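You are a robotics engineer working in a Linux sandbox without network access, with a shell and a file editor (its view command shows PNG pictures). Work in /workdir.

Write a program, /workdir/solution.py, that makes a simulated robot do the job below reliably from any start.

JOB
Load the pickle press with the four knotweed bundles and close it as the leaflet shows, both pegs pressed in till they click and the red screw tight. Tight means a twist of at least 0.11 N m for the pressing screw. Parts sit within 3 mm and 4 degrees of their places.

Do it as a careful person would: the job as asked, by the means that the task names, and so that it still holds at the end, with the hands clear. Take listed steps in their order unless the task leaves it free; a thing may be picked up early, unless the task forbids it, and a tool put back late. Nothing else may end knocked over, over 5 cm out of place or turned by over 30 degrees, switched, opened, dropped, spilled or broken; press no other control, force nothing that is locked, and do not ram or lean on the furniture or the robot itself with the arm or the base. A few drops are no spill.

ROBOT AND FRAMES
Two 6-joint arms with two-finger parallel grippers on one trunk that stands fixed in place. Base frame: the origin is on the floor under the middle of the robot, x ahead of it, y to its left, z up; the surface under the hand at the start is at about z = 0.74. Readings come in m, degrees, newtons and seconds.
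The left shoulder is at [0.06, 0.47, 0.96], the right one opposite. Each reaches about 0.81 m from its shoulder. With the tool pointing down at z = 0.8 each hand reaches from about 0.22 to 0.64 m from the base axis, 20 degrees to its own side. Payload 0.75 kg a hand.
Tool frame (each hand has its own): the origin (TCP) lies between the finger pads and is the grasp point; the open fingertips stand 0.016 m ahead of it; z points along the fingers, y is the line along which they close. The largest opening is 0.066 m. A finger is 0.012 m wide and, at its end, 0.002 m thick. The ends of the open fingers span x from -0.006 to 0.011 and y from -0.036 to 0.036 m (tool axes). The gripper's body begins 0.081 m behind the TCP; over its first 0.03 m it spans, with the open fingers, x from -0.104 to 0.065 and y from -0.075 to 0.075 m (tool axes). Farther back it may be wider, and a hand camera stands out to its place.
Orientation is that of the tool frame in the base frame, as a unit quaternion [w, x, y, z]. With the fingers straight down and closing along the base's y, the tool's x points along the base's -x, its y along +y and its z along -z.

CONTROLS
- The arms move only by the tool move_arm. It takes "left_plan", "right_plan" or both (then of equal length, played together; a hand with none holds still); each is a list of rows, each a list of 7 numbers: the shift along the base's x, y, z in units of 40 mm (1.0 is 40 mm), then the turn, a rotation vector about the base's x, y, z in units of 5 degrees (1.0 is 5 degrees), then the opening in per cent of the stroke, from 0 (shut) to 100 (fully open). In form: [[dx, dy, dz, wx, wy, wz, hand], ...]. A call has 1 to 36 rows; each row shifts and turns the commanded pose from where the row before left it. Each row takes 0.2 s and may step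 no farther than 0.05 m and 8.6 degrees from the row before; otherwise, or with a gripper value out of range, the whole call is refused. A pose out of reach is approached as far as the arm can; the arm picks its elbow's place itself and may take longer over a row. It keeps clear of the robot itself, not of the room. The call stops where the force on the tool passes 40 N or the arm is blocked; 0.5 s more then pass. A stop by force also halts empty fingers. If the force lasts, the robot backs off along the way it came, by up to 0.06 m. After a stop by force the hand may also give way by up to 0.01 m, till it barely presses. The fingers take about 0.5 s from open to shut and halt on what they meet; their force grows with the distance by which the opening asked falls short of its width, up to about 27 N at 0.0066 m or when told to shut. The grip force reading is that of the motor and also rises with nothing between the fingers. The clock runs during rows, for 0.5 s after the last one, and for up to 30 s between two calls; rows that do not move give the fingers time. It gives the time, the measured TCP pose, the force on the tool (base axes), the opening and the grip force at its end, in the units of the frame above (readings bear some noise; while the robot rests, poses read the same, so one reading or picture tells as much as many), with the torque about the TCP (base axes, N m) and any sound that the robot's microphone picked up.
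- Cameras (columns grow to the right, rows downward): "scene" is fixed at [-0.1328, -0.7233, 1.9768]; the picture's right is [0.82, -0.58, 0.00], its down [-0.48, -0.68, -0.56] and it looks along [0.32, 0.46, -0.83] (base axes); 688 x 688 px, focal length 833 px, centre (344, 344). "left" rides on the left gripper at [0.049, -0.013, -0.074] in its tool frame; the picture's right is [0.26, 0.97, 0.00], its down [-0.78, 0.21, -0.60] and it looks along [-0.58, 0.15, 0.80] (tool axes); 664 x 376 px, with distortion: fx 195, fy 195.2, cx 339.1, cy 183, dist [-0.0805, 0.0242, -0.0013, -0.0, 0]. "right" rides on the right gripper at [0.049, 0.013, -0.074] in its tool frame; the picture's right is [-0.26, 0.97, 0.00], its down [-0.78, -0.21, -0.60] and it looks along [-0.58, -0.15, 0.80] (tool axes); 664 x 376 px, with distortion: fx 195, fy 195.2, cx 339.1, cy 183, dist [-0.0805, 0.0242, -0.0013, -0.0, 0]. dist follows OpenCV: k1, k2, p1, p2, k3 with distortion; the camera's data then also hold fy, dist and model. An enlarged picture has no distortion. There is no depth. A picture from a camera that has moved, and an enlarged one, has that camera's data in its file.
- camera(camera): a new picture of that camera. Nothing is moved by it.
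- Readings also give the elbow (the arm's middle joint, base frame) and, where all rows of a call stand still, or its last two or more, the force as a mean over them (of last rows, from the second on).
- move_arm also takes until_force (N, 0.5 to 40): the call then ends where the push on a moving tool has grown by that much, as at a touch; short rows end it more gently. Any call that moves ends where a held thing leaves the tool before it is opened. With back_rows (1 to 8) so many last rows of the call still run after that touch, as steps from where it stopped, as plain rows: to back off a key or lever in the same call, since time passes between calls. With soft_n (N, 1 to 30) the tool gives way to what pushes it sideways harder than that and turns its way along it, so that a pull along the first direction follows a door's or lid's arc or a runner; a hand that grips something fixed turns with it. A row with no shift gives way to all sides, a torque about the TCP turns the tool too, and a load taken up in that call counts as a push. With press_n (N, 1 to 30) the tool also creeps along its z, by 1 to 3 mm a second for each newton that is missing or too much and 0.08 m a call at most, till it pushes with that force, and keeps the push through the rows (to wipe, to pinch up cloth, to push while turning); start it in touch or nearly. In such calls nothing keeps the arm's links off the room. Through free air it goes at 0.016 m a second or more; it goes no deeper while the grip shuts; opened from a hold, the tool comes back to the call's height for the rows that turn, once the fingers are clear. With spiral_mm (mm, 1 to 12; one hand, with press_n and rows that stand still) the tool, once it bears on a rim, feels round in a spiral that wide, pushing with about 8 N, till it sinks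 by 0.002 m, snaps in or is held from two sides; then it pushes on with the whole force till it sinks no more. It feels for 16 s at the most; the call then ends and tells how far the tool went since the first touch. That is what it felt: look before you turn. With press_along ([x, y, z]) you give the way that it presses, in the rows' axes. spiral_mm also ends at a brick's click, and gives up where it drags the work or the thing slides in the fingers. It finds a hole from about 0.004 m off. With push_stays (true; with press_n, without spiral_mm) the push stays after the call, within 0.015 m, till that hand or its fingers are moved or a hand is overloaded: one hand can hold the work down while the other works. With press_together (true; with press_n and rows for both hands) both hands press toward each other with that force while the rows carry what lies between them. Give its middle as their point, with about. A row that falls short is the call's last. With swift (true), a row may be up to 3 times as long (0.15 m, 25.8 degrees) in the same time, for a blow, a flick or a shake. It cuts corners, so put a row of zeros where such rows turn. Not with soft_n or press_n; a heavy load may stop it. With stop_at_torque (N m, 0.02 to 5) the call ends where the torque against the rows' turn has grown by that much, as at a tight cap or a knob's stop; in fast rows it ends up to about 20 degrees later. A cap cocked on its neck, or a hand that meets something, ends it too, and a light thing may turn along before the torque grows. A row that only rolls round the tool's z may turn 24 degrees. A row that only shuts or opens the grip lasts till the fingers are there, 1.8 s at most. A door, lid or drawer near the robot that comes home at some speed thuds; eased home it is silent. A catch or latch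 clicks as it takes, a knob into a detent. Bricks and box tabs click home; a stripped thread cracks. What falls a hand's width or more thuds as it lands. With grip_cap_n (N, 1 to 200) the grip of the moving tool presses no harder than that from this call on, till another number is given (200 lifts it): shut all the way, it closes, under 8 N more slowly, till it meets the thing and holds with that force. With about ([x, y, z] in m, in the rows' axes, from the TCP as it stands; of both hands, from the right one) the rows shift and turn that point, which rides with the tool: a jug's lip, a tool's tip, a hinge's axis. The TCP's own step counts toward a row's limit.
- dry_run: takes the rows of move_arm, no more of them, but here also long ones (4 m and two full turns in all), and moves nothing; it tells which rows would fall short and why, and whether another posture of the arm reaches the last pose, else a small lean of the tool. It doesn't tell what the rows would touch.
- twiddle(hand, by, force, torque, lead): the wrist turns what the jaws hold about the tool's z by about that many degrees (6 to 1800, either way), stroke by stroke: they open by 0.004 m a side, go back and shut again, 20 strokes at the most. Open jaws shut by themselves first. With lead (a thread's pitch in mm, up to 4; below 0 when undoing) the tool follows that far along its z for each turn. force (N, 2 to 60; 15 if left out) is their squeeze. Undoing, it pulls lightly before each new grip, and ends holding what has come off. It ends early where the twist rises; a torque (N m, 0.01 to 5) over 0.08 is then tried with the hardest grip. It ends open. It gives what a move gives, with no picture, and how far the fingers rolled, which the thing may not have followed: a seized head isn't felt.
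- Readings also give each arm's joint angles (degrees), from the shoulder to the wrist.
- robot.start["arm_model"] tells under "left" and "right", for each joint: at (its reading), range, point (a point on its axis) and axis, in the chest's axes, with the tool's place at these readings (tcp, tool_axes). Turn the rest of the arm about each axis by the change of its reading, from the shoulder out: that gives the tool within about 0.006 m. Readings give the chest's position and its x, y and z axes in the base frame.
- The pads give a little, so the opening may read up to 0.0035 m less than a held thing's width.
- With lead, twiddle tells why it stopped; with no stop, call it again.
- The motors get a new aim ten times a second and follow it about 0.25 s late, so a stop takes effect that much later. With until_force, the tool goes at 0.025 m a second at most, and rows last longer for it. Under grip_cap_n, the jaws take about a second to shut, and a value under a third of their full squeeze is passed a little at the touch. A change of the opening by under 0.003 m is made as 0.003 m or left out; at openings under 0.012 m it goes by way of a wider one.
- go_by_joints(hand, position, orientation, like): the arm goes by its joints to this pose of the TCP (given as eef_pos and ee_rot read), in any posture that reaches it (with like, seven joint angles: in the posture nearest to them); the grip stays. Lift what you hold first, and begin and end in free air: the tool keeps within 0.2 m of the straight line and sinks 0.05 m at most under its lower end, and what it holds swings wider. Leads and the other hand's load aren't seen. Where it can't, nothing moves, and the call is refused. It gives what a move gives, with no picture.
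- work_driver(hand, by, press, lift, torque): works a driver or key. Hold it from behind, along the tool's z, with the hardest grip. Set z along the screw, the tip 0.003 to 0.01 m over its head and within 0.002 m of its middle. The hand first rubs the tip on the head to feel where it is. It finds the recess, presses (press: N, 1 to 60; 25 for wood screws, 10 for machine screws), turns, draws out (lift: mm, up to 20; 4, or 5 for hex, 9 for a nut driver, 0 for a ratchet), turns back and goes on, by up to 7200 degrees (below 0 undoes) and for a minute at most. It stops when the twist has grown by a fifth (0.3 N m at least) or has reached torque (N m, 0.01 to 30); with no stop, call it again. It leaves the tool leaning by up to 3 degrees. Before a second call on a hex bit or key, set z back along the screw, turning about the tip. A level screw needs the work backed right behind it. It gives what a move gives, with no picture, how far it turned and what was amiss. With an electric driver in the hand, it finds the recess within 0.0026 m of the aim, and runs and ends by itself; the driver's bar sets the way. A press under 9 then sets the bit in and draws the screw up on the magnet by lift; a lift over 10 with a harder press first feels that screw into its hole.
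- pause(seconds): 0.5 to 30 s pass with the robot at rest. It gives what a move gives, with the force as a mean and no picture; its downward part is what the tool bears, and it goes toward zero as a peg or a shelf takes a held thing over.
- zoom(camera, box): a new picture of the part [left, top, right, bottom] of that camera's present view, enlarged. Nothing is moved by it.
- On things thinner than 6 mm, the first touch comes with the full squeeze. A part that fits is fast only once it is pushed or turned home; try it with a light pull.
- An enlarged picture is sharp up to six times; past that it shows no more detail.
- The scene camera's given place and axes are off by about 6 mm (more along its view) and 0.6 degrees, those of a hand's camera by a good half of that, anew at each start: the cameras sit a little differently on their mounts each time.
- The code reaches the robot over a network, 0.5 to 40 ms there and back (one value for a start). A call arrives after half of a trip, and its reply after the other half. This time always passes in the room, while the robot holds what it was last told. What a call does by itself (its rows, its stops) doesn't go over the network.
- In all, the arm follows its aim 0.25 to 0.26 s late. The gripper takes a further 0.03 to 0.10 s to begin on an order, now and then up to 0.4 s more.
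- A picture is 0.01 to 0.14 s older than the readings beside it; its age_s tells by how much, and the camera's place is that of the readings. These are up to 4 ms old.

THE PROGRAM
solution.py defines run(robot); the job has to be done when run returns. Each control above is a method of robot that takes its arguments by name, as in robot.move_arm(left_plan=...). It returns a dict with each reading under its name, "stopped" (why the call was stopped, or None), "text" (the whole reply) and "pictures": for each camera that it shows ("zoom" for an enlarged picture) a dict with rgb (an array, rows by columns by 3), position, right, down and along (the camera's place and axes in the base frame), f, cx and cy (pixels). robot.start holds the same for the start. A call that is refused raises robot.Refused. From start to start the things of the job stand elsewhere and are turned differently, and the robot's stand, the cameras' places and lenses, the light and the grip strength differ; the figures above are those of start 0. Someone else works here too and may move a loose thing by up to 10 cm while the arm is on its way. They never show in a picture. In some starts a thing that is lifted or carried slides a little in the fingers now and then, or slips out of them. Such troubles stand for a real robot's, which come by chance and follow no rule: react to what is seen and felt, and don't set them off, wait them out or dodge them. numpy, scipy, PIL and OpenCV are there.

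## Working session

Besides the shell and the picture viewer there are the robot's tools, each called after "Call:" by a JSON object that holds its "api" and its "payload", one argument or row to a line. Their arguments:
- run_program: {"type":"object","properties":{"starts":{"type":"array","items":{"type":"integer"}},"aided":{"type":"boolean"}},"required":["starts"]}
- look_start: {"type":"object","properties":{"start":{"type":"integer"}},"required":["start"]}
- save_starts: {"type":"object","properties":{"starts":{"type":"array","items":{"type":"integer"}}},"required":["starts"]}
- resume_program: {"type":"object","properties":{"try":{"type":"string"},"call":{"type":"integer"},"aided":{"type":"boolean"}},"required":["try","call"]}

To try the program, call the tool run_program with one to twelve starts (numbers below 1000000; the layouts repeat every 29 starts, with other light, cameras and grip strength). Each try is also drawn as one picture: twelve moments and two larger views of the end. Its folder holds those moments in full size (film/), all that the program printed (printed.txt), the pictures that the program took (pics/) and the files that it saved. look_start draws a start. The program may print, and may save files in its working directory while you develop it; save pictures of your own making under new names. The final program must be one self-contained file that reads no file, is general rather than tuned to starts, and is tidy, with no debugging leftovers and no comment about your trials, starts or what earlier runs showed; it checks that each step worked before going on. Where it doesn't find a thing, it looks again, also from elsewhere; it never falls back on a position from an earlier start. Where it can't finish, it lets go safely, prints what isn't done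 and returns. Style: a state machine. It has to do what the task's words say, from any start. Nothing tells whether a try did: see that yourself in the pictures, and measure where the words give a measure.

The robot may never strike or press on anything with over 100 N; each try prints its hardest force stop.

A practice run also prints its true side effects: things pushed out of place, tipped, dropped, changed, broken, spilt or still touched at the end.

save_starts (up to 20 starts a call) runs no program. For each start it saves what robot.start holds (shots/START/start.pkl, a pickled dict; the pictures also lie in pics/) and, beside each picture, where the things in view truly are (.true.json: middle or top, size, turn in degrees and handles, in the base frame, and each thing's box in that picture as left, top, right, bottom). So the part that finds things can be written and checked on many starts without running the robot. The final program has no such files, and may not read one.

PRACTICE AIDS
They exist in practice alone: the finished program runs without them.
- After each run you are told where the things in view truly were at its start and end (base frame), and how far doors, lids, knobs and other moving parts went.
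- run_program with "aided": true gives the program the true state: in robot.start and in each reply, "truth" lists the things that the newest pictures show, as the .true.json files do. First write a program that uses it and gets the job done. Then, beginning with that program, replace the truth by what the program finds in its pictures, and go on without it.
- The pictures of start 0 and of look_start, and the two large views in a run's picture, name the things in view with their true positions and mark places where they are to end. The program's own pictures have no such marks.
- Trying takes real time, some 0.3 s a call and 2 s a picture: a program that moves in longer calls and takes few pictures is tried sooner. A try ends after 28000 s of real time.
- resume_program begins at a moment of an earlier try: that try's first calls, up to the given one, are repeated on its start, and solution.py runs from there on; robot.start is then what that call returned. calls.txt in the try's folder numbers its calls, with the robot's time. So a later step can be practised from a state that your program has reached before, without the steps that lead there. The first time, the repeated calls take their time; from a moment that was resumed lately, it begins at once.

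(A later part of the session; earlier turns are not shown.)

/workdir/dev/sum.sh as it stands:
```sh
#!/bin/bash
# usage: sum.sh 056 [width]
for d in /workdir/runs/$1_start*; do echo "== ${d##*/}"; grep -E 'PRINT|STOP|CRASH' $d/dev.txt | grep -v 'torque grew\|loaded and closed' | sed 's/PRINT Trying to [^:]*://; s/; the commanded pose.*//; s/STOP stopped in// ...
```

```bash
cd /workdir; cp dev/final_v3.py solution.py; dev/sum.sh 076 150; awk -F'[][ ]' '$2>=105' runs/076_start128/dev.txt | grep -vE "^\S+ \S+ (direct|relay)" | cut -c1-170 | head -70
```

```text
== 076_start126
[146 140]  not found: screw
[164 161]  the tub is not where it was
[366 451]  the bundle is not where it was
[514 633]  the bundle is not where it was
[932 1246]  the screw has slid in the fingers
[941 1260]  row 6 (right hand): the held thing left the tool
[942 1261]  the screw slipped out of the fingers
[1009 1382]  not found: screw
[1075 1504]  not found: screw
[1141 1630]  not found: screw
[1208 1766]  not found: screw
[1276 1908]  not found: screw
[1343 2038]  not found: screw
[1411 2172]  not found: screw
[1412 2180] PRINT Not done: put the screw into the lid; tighten the screw
G(0.0 0.0 4 y0 t0) B(-22.5 1.5 22 y1 t0) B(61.0 -1.5 22 y0 t0) B(22.2 0.5 22 y-1 t0) B(-58.9 0.8 22 y0 t0) 
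== 076_start127
[253 333]  the bundle does not sit in its place
G(0.0 0.0 4 y0 t0) B(62.4 -0.9 22 y0 t0) B(-58.9 -0.3 22 y0 t0) B(23.5 1.1 22 y1 t0) B(-23.1 1.1 22 y0 t0) 
== 076_start128
[81 125]  row 5 (left hand): the held thing left the tool
[82 126]  the grid slipped out of the fingers
[107 170]  row 14 (left hand): the held thing left the tool
[108 170]  the right arm was held back: stopped in row 14 (left hand): the held thing left the tool
[112 181]  the grid slipped out of the fingers
[125 205]  the left arm was held back: something is in its way
[132 223]  the left arm was held back: something is in its way
[139 239]  the left arm was held back: something is in its way
[147 257]  the left arm was held back: something is in its way
[154 278]  the left arm was held back: something is in its way
[161 296]  the left arm was held back: something is in its way
[162 300] PRINT Not done: put the grid into the tub; lay the four bundles on the grid; put the plate on the bundles; put the lid on; press both pegs i

[105 165] line left [466.1 292.4 796. ] lag [ 2.1 -0.3  2.5] F [0.1, -0.4, -4.2] w 11.0
[106 165]  measure left grid span 4/5 match 0.98 mk 0.99 shown 0.65 surp 0.4 [-0.2  0.   0.2 -0.   0.1 -0.2] err [ 3.4 -2.4 -0.9] yaw -0.1
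[106 165] inhand left True [-0.8  0.1 -0.1 -0.1 -0.   0.2]
[106 165] TOOK grid left yaw lean roll -90 0 0 cost 0.5
[107 170] STOP stopped in row 14 (left hand): the held thing left the tool; the commanded pose is now the measured one
[108 170] PRINT Trying to put the grid into the tub: the right arm was held back: stopped in row 14 (left hand): the held thing left the tool; the commanded pose is now t
[108 170] STATE GRID t 123 cpu 46
[109 170]  measure left grid span 4/1 match 0.43 mk 0.23 shown 0.66 surp 0.6 [ 0.  -0.3  0.2  0.  -0.   0.2] err [ 1.5 -1.7 21.3] yaw 0.2
[109 170]   refit grid match 0.96 surp 3.6 [  0.5  -0.8 -23.3  -0.   -0.6   0.3] err [ 3.1 -2.4 -0.5] yaw 0.2
[109 170] inhand left True [ 0.7 -0.7 23.   0.6 -0.1 -0.3]
[110 172] travel right [ 0.25 -0.01  0.93] q [ 76.  64.  99. -58.  28.  83.] bias [-0.5 -0.4  3.2 -1.2 -0.8  1.7]
[111 172]  measure right tub span 23/11 match 1.00 mk 1.00 shown 1.00 surp 0.1 [-0.1  0.  -0.4  0.   0.  -0.1] err [ 1.9 -6.9 -0.6] yaw 0.0
[111 172] WATCHER right
[112 181] PRINT Trying to put the grid into the tub: the grid slipped out of the fingers
[113 187] travel left [0.09 0.24 1.  ] q [-85. 102. 116.   1.  76.  -5.] bias [ 3.7 -0.8 -1.1 -0.8  1.5 -0.9]
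[114 191] travel right [ 0.09 -0.24  1.  ] q [ 82. 102. 114.  -0.  78.   2.] bias [-0.6 -0.5  3.5 -1.2 -0.9  1.7]
[119 191] cands [0.69 0.51 0.48 0.45 0.45 0.44 0.41 0.41] t 134
[120 191]  measure scene grid span 20/4 match 0.95 mk 0.95 shown 1.00 surp 0.4 [-1.5 -3.6  2.8 -0.1 -0.1  0.3] err [ 2.  -4.   0.8] yaw 0.2
[120 191] examine grid 0.07 [0.47 0.29 0.74]
[120 191] FOUND scene grid [0.47 0.29 0.75] err [ 3.1 -2.2 -1.8] yaw 0.2
[120 191] STATE GRID t 135 cpu 49
[121 194] grip left 32.0 -> 31.9 0.2
[122 201] travel left [0.47 0.29 0.87] q [ -24.   55.   85.    2.   61. -108.] bias [ 3.6 -0.9 -1.1 -0.8  1.5 -0.9]
[123 201]  measure left grid span 19/3 match 0.96 mk 0.96 shown 0.93 surp 0.3 [0.4 0.  0.9 0.  0.1 0.2] err [ 3.5 -2.1 -1. ] yaw 0.4
[124 203] travel left [0.47 0.29 0.82] q [ -24.   50.   87.    2.   53. -109.] bias [ 3.1 -1.  -1.8 -0.8  1.4 -1.1]
[125 205] PRINT Trying to put the grid into the tub: the left arm was held back: something is in its way
[126 206] line left [453.8 297.9 798.1] lag [ 8.4 -2.9 12.7] F [0.5, -0.7, -2.4] w 31.9
[127 213] travel left [0.09 0.24 1.  ] q [-85. 102. 115.   1.  77.  -5.] bias [ 3.1 -1.  -1.8 -0.8  1.4 -1.1]
[127 213] STATE GRID t 142 cpu 50
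[128 214] grip left 32.0 -> 31.9 0.1
[129 219] travel left [0.47 0.29 0.87] q [-25.  56.  86.   2.  58.  71.] bias [ 3.1 -1.  -1.8 -0.8  1.4 -1.1]
[130 219]  measure left grid span 26/4 match 0.97 mk 0.97 shown 0.88 surp 0.4 [-0.8 -1.8 -0.  -0.1  0.5 -0. ] err [ 2.2 -4.1 -1.7] yaw 0.2
[131 221] travel left [0.47 0.29 0.82] q [-25.  50.  88.   1.  50.  71.] bias [ 3.   0.6 -1.8 -0.7  1.  -1.1]
[132 223] PRINT Trying to put the grid into the tub: the left arm was held back: something is in its way
[133 224] line left [456.4 292.3 798.2] lag [ 5.1 -2.6 12.4] F [6.1, -2.2, -1.6] w 31.9
[134 229] travel left [0.09 0.24 1.  ] q [-84. 102. 115.   1.  77.  -5.] bias [ 3.   0.6 -1.8 -0.7  1.  -1.1]
[134 229] STATE GRID t 147 cpu 51
[135 230] grip left 32.0 -> 31.9 0.1
[136 236] travel left [0.47 0.31 0.84] q [-13.  54.  93. -23.  50.  98.] bias [ 3.   0.6 -1.8 -0.7  1.  -1.1]
[137 236]  measure left grid span 31/4 match 0.97 mk 0.97 shown 0.90 surp 0.7 [-2.2  2.8 -1.5  0.5  0.8 -0.1] err [ 0.8  0.5 -3.1] yaw 0.1
[138 237] travel left [0.47 0.3  0.82] q [-14.  51.  93. -23.  47.  98.] bias [ 4.1 -1.6 -0.5 -1.1  0.2 -1. ]
[139 239] PRINT Trying to put the grid into the tub: the left arm was held back: something is in its way
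[140 240] line left [458.  302.7 797.9] lag [ 4.8 -2.2 11.9] F [6.7, -1.0, -1.8] w 31.9
[141 245] travel left [0.09 0.24 1.  ] q [-85. 102. 115.   1.  76.  -5.] bias [ 4.1 -1.6 -0.5 -1.1  0.2 -1. ]
[141 245] STATE GRID t 153 cpu 52
[142 247] grip left 32.0 -> 31.9 0.0
[143 254] travel left [0.46 0.27 0.84] q [ -34.   45.   77.   18.   69. -126.] bias [ 4.1 -1.6 -0.5 -1.1  0.2 -1. ]
[144 254]  measure left grid span 37/6 match 0.96 mk 0.97 shown 0.89 surp 0.9 [ 3.7 -3.   1.7 -0.7 -1.4 -0.2] err [ 6.8 -5.3  0. ] yaw 0.1
[145 254]  measure left grid span 4/1 match 0.95 mk 0.96 shown 0.89 surp 0.3 [ 0.1  0.  -0.2 -0.1 -0.1 -0. ] err [ 3.1 -2.2 -1.8] yaw 0.3
[146 255] travel left [0.47 0.28 0.82] q [ -33.   44.   79.   19.   65. -126.] bias [ 2.4  0.3 -2.1 -0.3  1.7 -0.8]
[147 257] PRINT Trying to put the grid into the tub: the left arm was held back: something is in its way
[148 259] line left [455.9 287.  798. ] lag [ 5.2 -3.  13. ] F [4.9, -3.4, -3.2] w 31.9
[149 266] travel left [0.09 0.24 1.  ] q [-84. 102. 115.   1.  76.  -5.] bias [ 2.4  0.3 -2.1 -0.3  1.7 -0.8]
[149 266] STATE GRID t 160 cpu 53
[150 267] grip left 32.0 -> 31.9 0.0
[151 274] travel left [0.47 0.3  0.87] q [-18.  57.  88.  -9.  57. -97.] bias [ 2.4  0.3 -2.1 -0.3  1.7 -0.8]
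[152 274]  measure left grid span 27/4 match 0.97 mk 0.97 shown 0.87 surp 0.7 [-2.6  3.7 -1.3  0.5  0.4  0.4] err [ 0.5  1.4 -3. ] yaw 0.7
[153 276] travel left [0.47 0.3  0.82] q [-19.  50.  90. -10.  49. -95.] bias [ 4.3 -2.4 -1.  -0.8  1.2 -1.2]
[154 278] PRINT Trying to put the grid into the tub: the left arm was held back: something is in its way
[155 279] line left [456.5 304.  798.1] lag [ 6.2 -3.5 11.6] F [3.2, -1.3, -2.8] w 31.9
[156 286] travel left [0.09 0.24 1.  ] q [-84. 102. 115.   1.  76.  -4.] bias [ 4.3 -2.4 -1.  -0.8  1.2 -1.2]
[156 286] STATE GRID t 166 cpu 54
[156 286] handiest 2.7 left 0 0 0 0 0.04
[157 287] grip left 56.0 -> 56.0 0.0
[158 292] travel left [0.43 0.29 0.84] q [-26.  58.  97.   3.  51. -22.] bias [ 4.3 -2.4 -1.  -0.8  1.2 -1.2]
[159 292]  measure left grid span 30/4 match 0.96 mk 0.93 shown 0.87 surp 0.5 [ 2.1 -3.1  0.7 -0.4  0.1 -0.3] err [ 5.1 -5.4 -1. ] yaw 0.0
[160 294] travel left [0.47 0.29 0.82] q [-25.  50.  87.   3.  51. -19.] bias [ 2.  -0.  -1.7 -0.5  1.2 -0.9]
[161 296] PRINT Trying to put the grid into the tub: the left arm was held back: something is in its way
[162 300] travel left [0.09 0.24 1.  ] q [-84. 102. 115.   1.  77.  -5.] bias [ 2.  -0.  -1.7 -0.5  1.2 -0.9]
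[162 300] PRINT Not done: put the grid into the tub; lay the four bundles on the grid; put the plate on the bundles; put the lid on; press both pegs in till they click; p
```

```bash
cd /workdir; ls; wc -l src/*; cat src/d_arm.py
```

```text
dev
pics
runs
shots
solution.py
src
start0
   143 src/a_geometry.py
   202 src/b_shapes.py
   267 src/c_vision.py
   216 src/d_arm.py
   241 src/e_map.py
   324 src/f_eyes.py
   334 src/g_planner.py
   436 src/h_skills.py
   648 src/i_job.py
  2811 total


# ---------------------------------------------------------------- arms

class Setback(Exception):
    """A step did not go as planned."""


class Slide(Setback):
    """A held thing has moved in the fingers, so that its way has to be planned anew."""


class Arm:
    """One arm. Postures are (waist, upper arm's rise, elbow bend, forearm roll, wrist pitch, wrist roll) in degrees.

    All poses here are in terms of the arm's readings. Its joints are soft and stick, so each is aimed past its
    goal by what it sags and by the band of its friction, on the side towards which it moves.
    """

    UPPER_ARM, FOREARM, HAND = 0.3059, 0.300, 0.1997
    OPEN = 0.066
    LOWEST = np.array([-170, 14, 22, -165, 14, -170])
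    HIGHEST = np.array([170, 170, 158, 165, 120, 170])
    BANDS = np.array([0.15, 0.65, 0.35, 0.15, 0.2, 0.2])
    LEAST_TRAVEL = np.array([0.35, 0.5, 0.5, 0.5, 0.5, 0.5])
    STIFFNESS = np.radians([103, 270, 225, 43, 115, 10])  # N m for each degree that a joint trails its aim
    WEIGHTS = np.array([6.5, 2.5, 2.5])  # N, as if borne at the elbow, the wrist and the TCP

    def __init__(self, robot, side):
        self.robot, self.side = robot, side
        self.shoulder = np.add(robot.start["chest position"], robot.start["arm_model"][side]["point"][1])
        self.trim, self.heard = np.zeros(6), ""
        self.note(robot.start)
        self.opening, self.trouble = self.width, None
        self.resync()

    def postures(self, poses):
        """Postures for tool poses; not a number where a pose is out of reach."""
        across, along = poses[..., :3, 0], poses[..., :3, 2]
        wrist = poses[..., :3, 3] - self.HAND * along - self.shoulder
        reach, upper, fore = norm(wrist), self.UPPER_ARM, self.FOREARM
        with np.errstate(invalid="ignore"):
            rise = np.arcsin(wrist[..., 2] / reach)
            up = rise + np.arccos((reach ** 2 + upper ** 2 - fore ** 2) / (2 * reach * upper))
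            down = rise - np.arccos((reach ** 2 + fore ** 2 - upper ** 2) / (2 * reach * fore))
        waist = np.arctan2(wrist[..., 1], wrist[..., 0])
        ahead, left, above = self._forearm_axes(waist, down)
        roll = np.arctan2((along * left).sum(-1), -(along * above).sum(-1))
        pitch = np.arccos(np.clip((along * ahead).sum(-1), -1, 1))
        hinge = np.cos(roll)[..., None] * left + np.sin(roll)[..., None] * above
        twist = np.arctan2((across * hinge).sum(-1), -(across * np.cross(along, hinge)).sum(-1))
        return np.degrees(np.stack([waist, up, up - down, roll, pitch, twist], -1))

    @staticmethod
    def _forearm_axes(waist, rise):
        ahead = np.stack([np.cos(rise) * np.cos(waist), np.cos(rise) * np.sin(waist), np.sin(rise)], -1)
        left = np.stack([-np.sin(waist), np.cos(waist), 0 * waist], -1)
        return ahead, left, np.cross(ahead, left)

    def joints(self, postures):
        """Places of the elbow and the wrist."""
        waist, up, bend = np.moveaxis(np.radians(postures)[..., :3], -1, 0)
        elbow = self.shoulder + self.UPPER_ARM * self._forearm_axes(waist, up)[0]
        return elbow, elbow + self.FOREARM * self._forearm_axes(waist, up - bend)[0]

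    def poses(self, postures):
        waist, up, bend, roll, pitch, twist = np.moveaxis(np.radians(postures), -1, 0)
        ahead, left, above = self._forearm_axes(waist, up - bend)
        roll, pitch, twist = roll[..., None], pitch[..., None], twist[..., None]
        hinge = np.cos(roll) * left + np.sin(roll) * above
        along = np.cos(pitch) * ahead + np.sin(pitch) * np.cross(hinge, ahead)
        across = np.sin(twist) * hinge - np.cos(twist) * np.cross(along, hinge)
        out = np.zeros(np.shape(waist) + (4, 4))
        out[..., :3, :] = np.stack([across, np.cross(along, across), along,
                                    self.joints(postures)[1] + self.HAND * along], -1)
        out[..., 3, 3] = 1
        return out

    def slack(self, postures):
        """Degrees left to the nearest joint limit; negative where a posture is not to be had."""
        return np.nan_to_num(np.minimum(postures - self.LOWEST, self.HIGHEST - postures).min(-1), nan=-99)

    def note(self, reply):
        w, x, y, z = reply[self.side + "_ee_rot"]
        self.tool = pose(Rotation.from_quat([x, y, z, w]).as_matrix(), reply[self.side + "_eef_pos"])
        self.posture = self.postures(self.tool)
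        self.width = reply[self.side + "_width"]
        self.heard += str(reply.get("heard") or "")
        self.reply = reply

    def _aim_for(self, posture):
        nearby = posture + 0.1 * np.eye(7, 6)
        energy = self.WEIGHTS @ np.array([*self.joints(nearby), self.poses(nearby)[:, :3, 3]])[..., 2]
        sag = (energy[:6] - energy[6]) / np.radians(0.1) / self.STIFFNESS
        return posture + sag + self.trim + self.sides * self.BANDS

    def resync(self):
        """Ask for the pose in which the arm stands, since the robot may have another one in mind."""
        self.commanded, self.aim, self.goal, self.sides = self.tool, self.posture, self.posture, np.zeros(6)
        aim = self._aim_for(self.goal)
        asked = self.poses(aim)
        with suppress(self.robot.Refused):
            self.note(self.robot.go_by_joints(
                hand=self.side, position=asked[:3, 3].tolist(), like=self.reply[self.side + "_joint angles"],
                orientation=np.roll(Rotation.from_matrix(asked[:3, :3]).as_quat(), 1).tolist()))
            self.commanded, self.aim = asked, aim

    def _row(self, target):
        """The row from the commanded pose to target, in the steps to which the robot rounds."""
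        step = twist_to(self.commanded, target)
        metres, degrees = np.round(step[:3], 4), np.round(np.degrees(step[3:]), 1)
        self.commanded = nudged(self.commanded, np.r_[metres, np.radians(degrees)])
        return [*(metres / 0.04).tolist(), *(degrees / 5).tolist(),
                float(np.clip(100 * self.opening / self.OPEN, 0, 100))]

    def _play(self, rows, **guards):
        for first in range(0, len(rows), 36):
            try:
                self.note(self.robot.move_arm(**{self.side + "_plan": rows[first:first + 36]}, **guards))
            except self.robot.Refused as refusal:
                self.resync()
                raise Setback(f"a move of the {self.side} arm was refused: {refusal}") from refusal
            self.trouble = self.reply["stopped"] or ("out of reach" if "out of reach" in self.reply["text"] else None)
            if self.trouble or "press_n" in guards:
                self.resync()
            if self.trouble:
                return False
        return True

    def follow(self, path, pace=0.03, **guards):
        """Go through postures, at most pace metres a row. Tells whether it got through unstopped."""
        aims = [self.aim]
        for posture in path:
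            self.sides = np.where(abs(posture - self.goal) > 0.03, np.sign(posture - self.goal), self.sides)
            self.goal = np.array(posture)
            aim = self._aim_for(self.goal)
            between = self.poses(np.linspace(aims[-1], aim, 9))
            distance, angle = 8 * np.max([gap(a, b) for a, b in zip(between, between[1:])], axis=0)
            count = int(max(distance / pace, angle / 6, abs(aim - aims[-1]).max() / 8)) + 1
            aims += list(np.linspace(aims[-1], aim, count + 1)[1:])
        self.aim = aims[-1]
        return self._play([self._row(target) for target in self.poses(np.array(aims[1:]))], **guards)

    def straight(self, start, target, step=0.015):
        """Postures along a straight line, slowing down towards its end."""
        distance, angle = gap(start, target)
        count = int(max(distance / step, angle / 4)) + 1
        shares = np.r_[np.arange(1, count), count - np.array([0.5, 0.2, 0.05, 0, 0])] / count
        path = self.postures(np.array([blend(start, target, share) for share in shares]))
        if self.slack(path).min() < -5:
            raise Setback(f"the {self.side} arm cannot follow the way")
        return list(path)

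    def line(self, target, **guards):
        return self.follow(self.straight(self.poses(self.goal), target), **guards)

    def stroke(self, start, target, **guards):
        """Go to start and from there straight to target, with every joint freed from where it stuck."""
        way = self.postures(start) - self.postures(target)
        wind_up = np.where(way < -0.05, -1, 1) * np.maximum(self.LEAST_TRAVEL - abs(way), 0)
        lead_in = self.straight(self.poses(self.goal), start)[:-5] + [self.postures(start) + wind_up] * 2
        return self.follow(lead_in + self.straight(start, target), **guards)

    def settle(self, start, target, within=0.7 * MM, tries=5):
        """Repeat a stroke through free air, trimming its aim till the readings agree with the target."""
        for attempt in range(tries):
            if not self.stroke(start, target):
                return False
            if norm(self.lag()) > 9 * MM:
                self.trouble = "something is in its way"
                return False
            if norm(self.lag() * [1, 1, 0.5]) < within and gap(self.tool, target)[1] < 1:
                break
            self.trim = np.clip(self.trim + (self.goal - self.posture) * (0.6 if attempt else 0.8), -1.2, 1.2)
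        return True

    def push(self, at, forces):
        """Bear on what the tool touches at a pose with some forces (N) in turn."""
        posture = self.postures(at)
        levers = (self.poses(posture + 0.1 * np.eye(6))[:, :3, 3] - at[:3, 3]) / np.radians(0.1)
        return self.follow(np.repeat(posture + forces @ levers.T / self.STIFFNESS, 2, 0))

    def feel(self, way, force, radius):
        """Press along a way, feeling round in a spiral (radius in mm) for a place to sink in."""
        self._play([self._row(self.commanded)] * 2, press_n=force, spiral_mm=radius, press_along=way.tolist())

    def twist(self, axis, degrees, advance, torque):
        """Turn about and advance (m) along an axis, given as a pose, in one go. Tells whether the torque was met."""
        start = inverse(axis) @ self.commanded
        shares = np.linspace(0, 1, int(np.ceil(degrees / 5)) + 1)[1:]
        self._play([self._row(axis @ moved(spin(UP, share * degrees), share * advance * UP) @ start)
                    for share in shares], stop_at_torque=torque)
        self.resync()
        if self.trouble and "torque" not in self.trouble:
            raise Setback(f"the {self.side} arm was held back: {self.trouble}")
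        return bool(self.trouble)

    def snug(self, axis, advance, torque):
        """Turn on in small steps, resting after each. Tells whether the arm came to rest against the torque."""
        start = inverse(axis) @ self.commanded
        for degrees in np.arange(3, 29, 1.5):
            step = self._row(axis @ moved(spin(UP, degrees), advance * UP) @ start)
            if not self._play([step, self._row(self.commanded), self._row(self.commanded)]):
                raise Setback(f"the {self.side} arm was held back: {self.trouble}")
            if -axis[:3, 2] @ self.reply[self.side + "_moment"] > torque:
                return True
        return False

    def lag(self):
        """How far the tool is held back from the pose last asked for."""
        return self.poses(self.goal)[:3, 3] - self.tool[:3, 3]

    def grip(self, opening):
        self.opening = min(opening, self.OPEN)
        self._play([self._row(self.commanded)] * 2)
        return self.width
```

```bash
cd /workdir; cat src/h_skills.py
```

```text
# ---------------------------------------------------------------- handling things

ELBOW_ROOM = 18 * MM
TABLE_FRONT = -170 * MM


class Worker:
    """Finds, takes, carries and sets down the things on the table."""

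    def __init__(self, robot, things):
        self.robot, self.things = robot, things
        self.hands = [Hand(robot, side) for side in ("left", "right")]
        self.scene = Camera(robot, "scene", camera_pose(robot.start["pictures"]["scene"]))
        self.eyes = Eyes([self.scene, *self.hands], things)
        self.map = self.eyes.map
        self.parked, self.blocked_spots = set(), []
        self.fumbles, self.chance = 0, np.random.default_rng(0)

    def other(self, hand):
        return self.hands[1 - self.hands.index(hand)]

    def whims(self, count):
        """Random costs that grow with every failure, so that a step is not tried in the same way over and over."""
        return self.chance.uniform(0, 0.15 * self.fumbles, count)

    def station(self):
        """The frame on the table midway between the boards, with its y towards the bundle board."""
        left, right = (next(thing.pose[:3, 3] for thing in self.things if thing.shape is shape) for shape in BOARDS)
        return pose(align(Y, (left - right) * [1, 1, 0]), np.r_[(left + right)[:2] / 2, TABLE])

    def room(self, *ignored):
        """The room for planning with both arms folded away, and without some things."""
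        obstacles = [(ROBOT_BODY, np.eye(4))]
        if all(thing.known for thing in self.things if thing.shape in BOARDS):
            obstacles.append((NEXT_TABLE, self.station()))
        for thing in self.things:
            if not isinstance(thing.root, Hand) and thing not in ignored and thing.root not in ignored:
                at = thing.pose if thing.known else thing.last_seen if thing.local is None else None
                obstacles += [] if at is None else [(thing.shape, at)]
        return Room(obstacles)

    def room_for(self, hand):
        """All that is in a hand's way just now."""
        other = self.other(hand)
        return Room(self.room().obstacles + other.obstacles(other.pose) + other.burden(other.pose))

    def clearances(self, hand, tools, room=None):
        """The least gap that a hand and its load would have at some tool poses; minus infinity out of reach."""
        gaps = np.full(len(tools), -np.inf)
        within = hand.arm.slack(hand.arm.postures(hand.as_read(tools))) > -3
        opening = max(hand.arm.width, hand.arm.opening)
        gaps[within] = (room or self.room_for(hand)).clearance(tools[within], opening, hand.load_points())
        return gaps

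    # -- moving

    def check(self, hand, got_through=True):
        """Make sure after a move that it was not stopped and that the load is still there."""
        load = hand.load
        if load and hand.arm.width < max(0.9 * hand.grasp.width - 6 * MM, 0.5 * MM):
            self.map.forget(load)
            hand.load, load.last_seen[2, 3] = None, TABLE + load.shape.rest[2, 3]
            raise Setback(f"the {load.name} slipped out of the fingers")
        if not got_through:
            raise Setback(f"the {hand.name} arm was held back: {hand.arm.trouble}")

    def line(self, hand, target):
        self.check(hand, hand.arm.line(hand.as_read(target)))

    def settle(self, hand, start, target, **limits):
        self.check(hand, hand.arm.settle(hand.as_read(start), hand.as_read(target), **limits))

    def retreat(self, hand):
        """Draw a hand out from among things, upwards or backwards."""
        back, options = -hand.pose[:3, 2], []
        for way in (UP, unit(UP + back), back):
            tools = np.array([moved(hand.pose, mm * MM * way) for mm in range(0, 121, 10)])
            gaps = np.minimum(self.clearances(hand, tools), 14 * MM)
            end = gaps.argmax()
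            options.append((gaps[end] + 3 * np.minimum(gaps[:end + 1], MM).sum() - 3 * MM * (end + 1), end, tools[end]))
        _, end, target = max(options, key=lambda option: option[0])
        if end:
            self.line(hand, target)

    def travel(self, hand, target):
        self.parked.discard(hand)
        hand.arm.trim = np.zeros(6)
        try:
            corners = free_way(self.room_for(hand), hand, target)
        except Setback:
            self.retreat(hand)
            corners = free_way(self.room_for(hand), hand, target)
        self.check(hand, hand.arm.follow(corners + corners[-1:] * 2))

    def park(self, hand):
        """Fold an arm back, off the table and out of the scene camera's way."""
        if hand not in self.parked:
            inward = -np.sign(hand.arm.shoulder[1])
            rest = moved(spin(UP, 80 * inward) @ DOWN, hand.arm.shoulder + [0.03, 0.23 * inward, 0.04])
            self.travel(hand, hand.true(rest))
            self.parked.add(hand)

    # -- looking

    def look(self, hand, thing):
        """See a loose thing from where a hand is. If it is no longer in its place, look round for it."""
        if self.eyes.observe(hand, thing):
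            return
        middle = thing.pose[:2, 3]
        self.eyes.let_downs.append((thing.shape, middle))
        self.map.forget(thing)
        self.eyes.search(hand, [thing], np.array([middle - 0.13, middle + 0.13]))
        raise Setback(f"the {thing.name} is not where it was")

    def face(self, hand, thing, near, toll=2.0):
        """Go to a free pose about a working pose from which a hand sees a thing well; toll weighs its distance."""
        across = unit(near[:3, 1] * [1, 1, 0])
        offsets = np.array([up * UP + side * across + ahead * np.cross(UP, across) for up in (0, 0.03, 0.07, 0.12)
                            for side in np.linspace(-0.1, 0.1, 5) for ahead in np.linspace(-0.12, 0.12, 7)])
        tools = np.array([moved(near, offset) for offset in offsets])
        free = self.clearances(hand, tools) > 6 * MM
        if not free.any():
            raise Setback(f"the {hand.name} hand has nowhere to look from")
        merits = self.eyes.shares(hand, tools[free], thing, thing.pose) - toll * norm(offsets[free])
        self.travel(hand, tools[free][merits.argmax()])

    def posts(self, hand, point, room, slopes=(30, 42, 54)):
        """Free poses from which an empty hand's camera bears on a point, and how awkward each is."""
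        bearing = np.degrees(np.arctan2(*(point - hand.arm.shoulder)[1::-1]))
        options = [(abs(swing) / 300 + abs(slope - 42) / 100 + distance / 500,
                    moved(spin(UP, bearing + swing) @ spin(Y, slope - 75) @ DOWN, point)
                    @ spin(Y, -15) @ shift(z=-distance - 74) @ spin(Y, 15) @ shift(-49, 0, 74))
                   for swing in range(-60, 61, 20) for slope in slopes for distance in (150, 190, 240)]
        costs, tools = (np.array(part) for part in zip(*options))
        hand.arm.opening = Arm.OPEN
        free = self.clearances(hand, tools, room) > 35 * MM
        return tools[free], costs[free]

    def overlook(self, sights):
        """Bring an empty hand to where it looks down best on some (thing, pose) pairs. Returns that hand."""
        options = []
        for hand in self.hands:
            if not hand.load:
                tools, costs = self.posts(hand, np.r_[sights[0][1][:2, 3], TABLE + 0.04], self.room(), (42, 54, 66, 78))
                shares = np.mean([self.eyes.shares(hand, tools, thing, at) for thing, at in sights], axis=0)
                costs += self.whims(len(costs)) - 2 * tools[:, 2, 3] - 2.5 * shares + 0.2 * (hand in self.parked)
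                options += [(cost, hand, tool) for cost, tool in zip(costs, tools)]
        if not options:
            raise Setback(f"no hand can look at the {sights[0][0].name}")
        _, hand, tool = min(options, key=lambda option: option[0])
        self.park(self.other(hand))
        self.travel(hand, tool)
        return hand

    def inspect(self, thing, contents=()):
        """Take a fresh look at a loose thing, from where its contents show too. Returns the hand that looked."""
        hand = self.overlook([(part, part.pose) for part in (thing, *contents)])
        self.map.loosen(thing, spread((3, 3, 1), 3))
        self.look(hand, thing)
        return hand

    def lookouts(self):
        """The hands and free tool poses from which to look down on the table."""
        found = []
        for hand in self.hands:
            if not hand.load:
                shoulder, hand.arm.opening = hand.arm.shoulder, Arm.OPEN
                tools = np.array([
                    moved(spin(UP, bearing), shoulder) @ shift(reach, 0, rise) @ spin(UP, swing) @ spin(Y, -tilt) @ DOWN
                    for bearing in -np.sign(shoulder[1]) * np.arange(-20, 61, 16) for reach in (250, 330, 410, 490)
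                    for rise in (-30, 30) for swing in (-70, -35, 0, 35, 70) for tilt in (0, 20)])
                found.append((hand, tools[self.clearances(hand, tools, self.room()) > 40 * MM]))
        return found

    def likelihoods(self, thing, spots):
        """How likely a missing thing is to lie at each of some spots."""
        if thing.last_seen is not None:
            return 0.03 + np.exp(-(norm(spots[:, :2] - thing.last_seen[:2, 3]) / 0.12) ** 2)
        return np.where((spots[:, 1] > 0) == (thing.shape in (BUNDLE, BUNDLE_BOARD, GRID)), 1, 0.25)

    def find(self):
        """Look for all things whose places are not known: with the scene camera, on and in others, then all round."""
        def missing():
            return [thing for thing in self.things if thing.local is None]

        if not missing():
            return
        for hand in self.hands:
            if not hand.load:
                self.park(hand)
        leniency = min(0.1 + 0.02 * self.fumbles, 0.25)
        self.eyes.search(self.scene, missing(), WORK_AREA, leniency)
        for thing in missing():
            room, at = self.room(thing), thing.last_seen
            if at is not None and (self.fumbles > 1 or room.leeway(apply(at, thing.shape.skin)) < 5 * MM):
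                self.eyes.rummage(self.overlook([(thing, at)]), thing, room, leniency - 0.04)
        if not missing():
            return
        spots = np.array(list(product(np.arange(0.26, 0.85, 0.04), np.arange(-0.62, 0.67, 0.04), [TABLE + 0.015])))
        views = [(hand, tool, chances) for hand, tools in self.lookouts()
                 for tool, chances in zip(tools, self.eyes.chances(hand, tools, spots))]
        reaches = np.min([norm(spots[:, :2] - hand.arm.shoulder[:2]) for hand in self.hands], axis=0)
        unsearched = np.clip((0.8 - reaches) / 0.15, 0.1, 1)
        unsearched *= self.chance.uniform(1 / (1 + self.fumbles), 1, len(spots))
        for _ in range(min(8, len(views))):
            weights = unsearched * sum(self.likelihoods(thing, spots) for thing in missing())
            hand, tool, chances = views.pop(np.argmax([view[2] @ weights for view in views]))
            self.park(self.other(hand))
            self.travel(hand, tool)
            shown = spots[chances > 0, :2]
            if self.eyes.search(hand, missing(), np.array([shown.min(0) - 0.04, shown.max(0) + 0.04]), leniency):
                return
            unsearched *= 1 - 0.9 * chances
        raise Setback("not found: " + ", ".join(thing.name for thing in missing()))

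    # -- taking and letting go

    def take(self, plan, thing, lift=25):
        """Pick a thing up as planned, by some mm, and see how it lies in the fingers."""
        hand, grasp = plan.hand, plan.grasp

        def tool(back):
            return backed(thing.pose @ grasp.tool, back)

        self.park(self.other(hand))
        self.retreat(hand)
        hand.arm.grip(grasp.opening)
        thing.misses.append((hand, thing.pose @ grasp.tool))
        self.face(hand, thing, tool(70), 1.5)
        self.look(hand, thing)
        self.travel(hand, tool(45))
        self.settle(hand, tool(45), tool(28), within=2 * MM, tries=2)
        self.look(hand, thing)
        self.settle(hand, tool(32), tool(18), within=MM, tries=4)
        for back in (8, 0):
            self.line(hand, tool(back))
            if norm(hand.arm.lag()) > 4 * MM:
                self.line(hand, tool(45))
                self.map.loosen(thing, spread((4, 4, 1), (1, 1, 6)))
                raise Setback(f"the fingers met something on the way to the {thing.name}")
        self.eyes.observe(hand, thing)
        seen = inverse(hand.pose) @ thing.pose
        width = hand.arm.grip(0)
        if not -4.5 < (width - grasp.width) / MM < 4 + 0.35 * grasp.askew or width < 0.5 * MM:
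            hand.arm.grip(max(grasp.opening, width + 5 * MM))
            self.line(hand, tool(45))
            self.map.loosen(thing, spread((8, 8, 1), (2, 2, 10)))
            raise Setback(f"the fingers did not close on the {thing.name} as they should")
        thing.misses.clear()
        planned = inverse(grasp.tool)
        hand.grasp, self.fumbles = copy(grasp), 0
        self.hold(hand, thing, nudged(planned, twist_to(planned, seen) * [1, 0, 1, 0, 1, 0]) @ grasp.snap)
        self.map.loosen(thing, spread(0.1 * grasp.askew, (0, 0, 0.3 * grasp.askew)))
        self.line(hand, raised(hand.pose, lift))
        self.see_load(hand, hand)

    def hold(self, hand, thing, local):
        """Note that the fingers have closed on a thing, about at a pose in the tool frame."""
        play = 1.2 + 0.04 / thing.shape.radius
        self.map.enter(thing, hand.pose @ local, spread((1, 0.5, 1), play, hand.pose), beside=hand, carrier=hand)
        hand.load = thing

    def see_load(self, camera, hand):
        """Measure how a hand's load lies in its fingers. Tells whether the camera could make it out."""
        self.map.loosen(hand.load, spread((0.35, 0.1, 0.35), (0.2, 0.4, 0.2), hand.pose))
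        return self.eyes.observe(camera, hand.load)

    def lower(self, hand, target, heights, give=3.0):
        """Go down through some heights (mm) over a tool pose till the hand trails by give (mm). Tells its height."""
        for height, most in np.broadcast(heights, give):
            self.line(hand, raised(target, height))
            if -hand.arm.lag()[2] > most * MM:
                break
        return (hand.pose[2, 3] - target[2, 3]) / MM

    def release(self, hand):
        """Open the fingers. The load stays on the map as a loose thing."""
        self.map.enter(hand.load, hand.load.pose, spread(0, 0), beside=hand.load)
        hand.load = None
        hand.arm.grip(max(hand.grasp.freed, hand.arm.width + 4 * MM))

    def let_go(self, hand):
        tool = hand.pose
        self.release(hand)
        self.line(hand, backed(tool, 45))

    def stages(self, thing, xs=range(-130, 121, 42), ys=range(-480, 481, 48), step=30, ignored=()):
        """Poses in which a thing would lie flat on the table or a board, free of all but some ignored things."""
        shape, station, found = thing.shape, self.station(), []
        foot = apply(shape.rest, grown(shape.skin, 10 * MM))
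        foot = foot[foot[:, 2] < 20 * MM]
        for x, y, yaw in product(xs, ys, range(0, shape.period, step)):
            at = shift(x, y) @ spin(UP, yaw)
            heights = self.eyes.support(apply(station @ at, foot))
            if (np.ptp(heights) == 0 and apply(at, foot)[:, 0].min() > TABLE_FRONT
                    and all(norm((station @ at)[:2, 3] - spot) > 0.025 for spot in self.blocked_spots)):
                found.append(moved(station @ at @ shape.rest, UP * (heights[0] - TABLE)))
        found = np.reshape(found, (-1, 4, 4))
        leeway = self.room(thing, *ignored).leeway(apply(found, shape.skin))
        found = found[leeway >= min(ELBOW_ROOM, leeway.max(initial=0) - 4 * MM)]
        return np.vstack([found, found @ spin(UP, 180)]) if shape.period == 180 else found

    def set_down(self, hand, goal):
        """Lay the load down at a free place."""
        thing = hand.load

        def tool(height):
            return raised(goal @ inverse(thing.local), height)

        self.park(self.other(hand))
        self.travel(hand, tool(32))
        self.see_load(hand, hand)
        self.settle(hand, tool(32), tool(18), within=2 * MM, tries=2)
        self.see_load(hand, hand)
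        if self.lower(hand, tool(0), (8, 4, 0, -3, -6, -9, -12), (5, 5, 3, 3, 3, 3, 3)) > 5 + len(self.blocked_spots):
            self.blocked_spots.append(goal[:2, 3])
            self.line(hand, tool(32))
            raise Setback(f"the {thing.name} met something on the way down")
        self.map.loosen(thing, spread((0, 0, 2), 0))
        self.map.touch(thing, goal[2, 3])
        self.line(hand, hand.pose)
        self.let_go(hand)
        thing.local = pose(goal[:3, :3], np.r_[thing.pose[:2, 3], goal[2, 3]])
        self.map.loosen(thing, spread((3, 3, 0.5), (1, 1, 4)))

    def onward(self, hand, goals):
        """The plan for putting a load, as it now lies in the fingers, at one of some goals."""
        hand.grasp.tool = inverse(hand.load.local)
        planner = Planner(self.room(), [hand], [hand.grasp])
        planner.misfits[:] = 0
        return planner.direct(0, planner.puts(goals))

    def put_aside(self, hand):
        """Set a load down near the middle of the table: flat if that can be done, or else from an upright hand."""
        load, stages = hand.load, self.stages(hand.load)
        upright = pose((DOWN @ load.local)[:3, :3])
        rise = -apply(upright, load.shape.points)[:, 2].min() - load.shape.rest[2, 3]
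        anyhow = [moved(spin(UP, yaw_of(stage)) @ upright, stage[:3, 3] + rise * UP) for stage in stages]
        for places in (stages, np.reshape(anyhow, (-1, 4, 4))):
            plan = self.onward(hand, Goals(places, surcharges=8 * norm(places[:, :2, 3] - self.station()[:2, 3])))
            if np.isfinite(plan.cost):
                return self.set_down(hand, places[plan.choice])
        raise Setback(f"there is no place to put the {load.name} down")

    def put_down_here(self, hand):
        """Lower a load onto whatever is under it."""
        with suppress(Setback):
            self.lower(hand, hand.pose, range(-6, -200, -6), 5)
        if hand.load:
            self.let_go(hand)

    def first_leg(self, thing, goals, toll):
        """How best to take a loose thing towards one of some goals, and where to set it down on the way, if at all.

        Setting it down has to save more than the toll.
        """
        hopeless = len(thing.misses) >= 4 and self.fumbles % 2
        for grasps in () if hopeless else (GRASPS[thing.shape], [grasp.narrowed() for grasp in GRASPS[thing.shape]]):
            planner = Planner(self.room(thing), self.hands, grasps)
            takes, puts = planner.takes(thing), planner.puts(goals)
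            plan = planner.direct(takes, puts)
            if plan.cost >= 6.5 and np.isfinite(takes).any() and np.isfinite(puts[0]).any():
                stages = self.stages(thing)
                relay = planner.relay(takes, puts, stages, 30 + 50 * norm(stages[:, :2, 3] - goals.poses[0, :2, 3]))
                if relay.cost + toll < plan.cost:
                    return relay, stages[relay.choice]
            if np.isfinite(plan.cost):
                return plan, None
        if hopeless or self.fumbles % 2 and np.isinf(takes).all():
            self.rescue(thing)
        else:
            self.inspect(thing)
        raise Setback(f"no hand could bring the {thing.name} to its place")

    def rescue(self, thing):
        """Move a thing that none of its proper grasps can get at to a free place, or else draw it nearer."""
        grasps = RESCUE_GRASPS.get(thing.shape, GRASPS[thing.shape])
        plan = Planner(self.room(thing), self.hands, grasps, stretch=4.5).handiest(thing)
        light = thing.shape not in (TUB, LIDDED_TUB)
        if np.isfinite(plan.cost) and not (light and self.fumbles % 6 == 5):
            self.take(plan, thing)
            self.put_aside(plan.hand)
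        elif light:
            hand, tips = self.touch(thing, thing, fingertip_grasps(thing.shape, range(-63, 64, 9), thing.shape.rest))
            pull = 0.045 * unit((hand.arm.shoulder - tips[:3, 3]) * [1, 1, 0])
            self.map.forget(thing)
            thing.last_seen = moved(thing.last_seen, 0.7 * pull)
            self.line(hand, moved(raised(tips, -6), pull))
            self.line(hand, raised(hand.pose, 50))

    def touch(self, thing, landmark, grasps):
        """Set a hand's shut fingertips on a thing, going by a landmark. Returns the hand and its pose at the touch."""
        plan = Planner(self.room(thing), self.hands, grasps).handiest(thing)
        if np.isinf(plan.cost):
            raise Setback(f"no hand can get at the {thing.name}")
        hand = plan.hand

        def tips(height):
            return raised(thing.pose @ plan.grasp.tool, height)

        self.park(self.other(hand))
        self.face(hand, landmark, tips(50))
        self.look(hand, landmark)
        hand.arm.grip(2 * MM)
        self.travel(hand, tips(26))
        self.look(hand, landmark)
        self.settle(hand, tips(24), tips(10))
        self.lower(hand, tips(0), (2, -1, -4))
        return hand, tips(0)

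    def fetch(self, thing, goals):
        """Get a thing into a hand that can put it at one of some goals, by way of the table if need be."""
        for hand in self.hands:
            if hand.load is thing and self.fumbles < 3:
                self.see_load(hand, hand)
                plan = self.onward(hand, goals)
                if plan.cost < 12:
                    return plan
            if hand.load:
                self.put_aside(hand)
        for toll in (1, 4, 10):
            plan, stage = self.first_leg(thing, goals, toll)
            self.take(plan, thing)
            if stage is not None:
                self.set_down(plan.hand, stage)
                continue
            revised = self.onward(plan.hand, goals)
            if np.isfinite(revised.cost):
                return revised
            distance, angle = gap(plan.grasp.tool, revised.grasp.tool)
            if toll > 1 and distance < 4 * MM and angle < 9:
                return plan
            self.put_aside(plan.hand)
        raise Setback(f"the {thing.name} does not come to lie handily")
```

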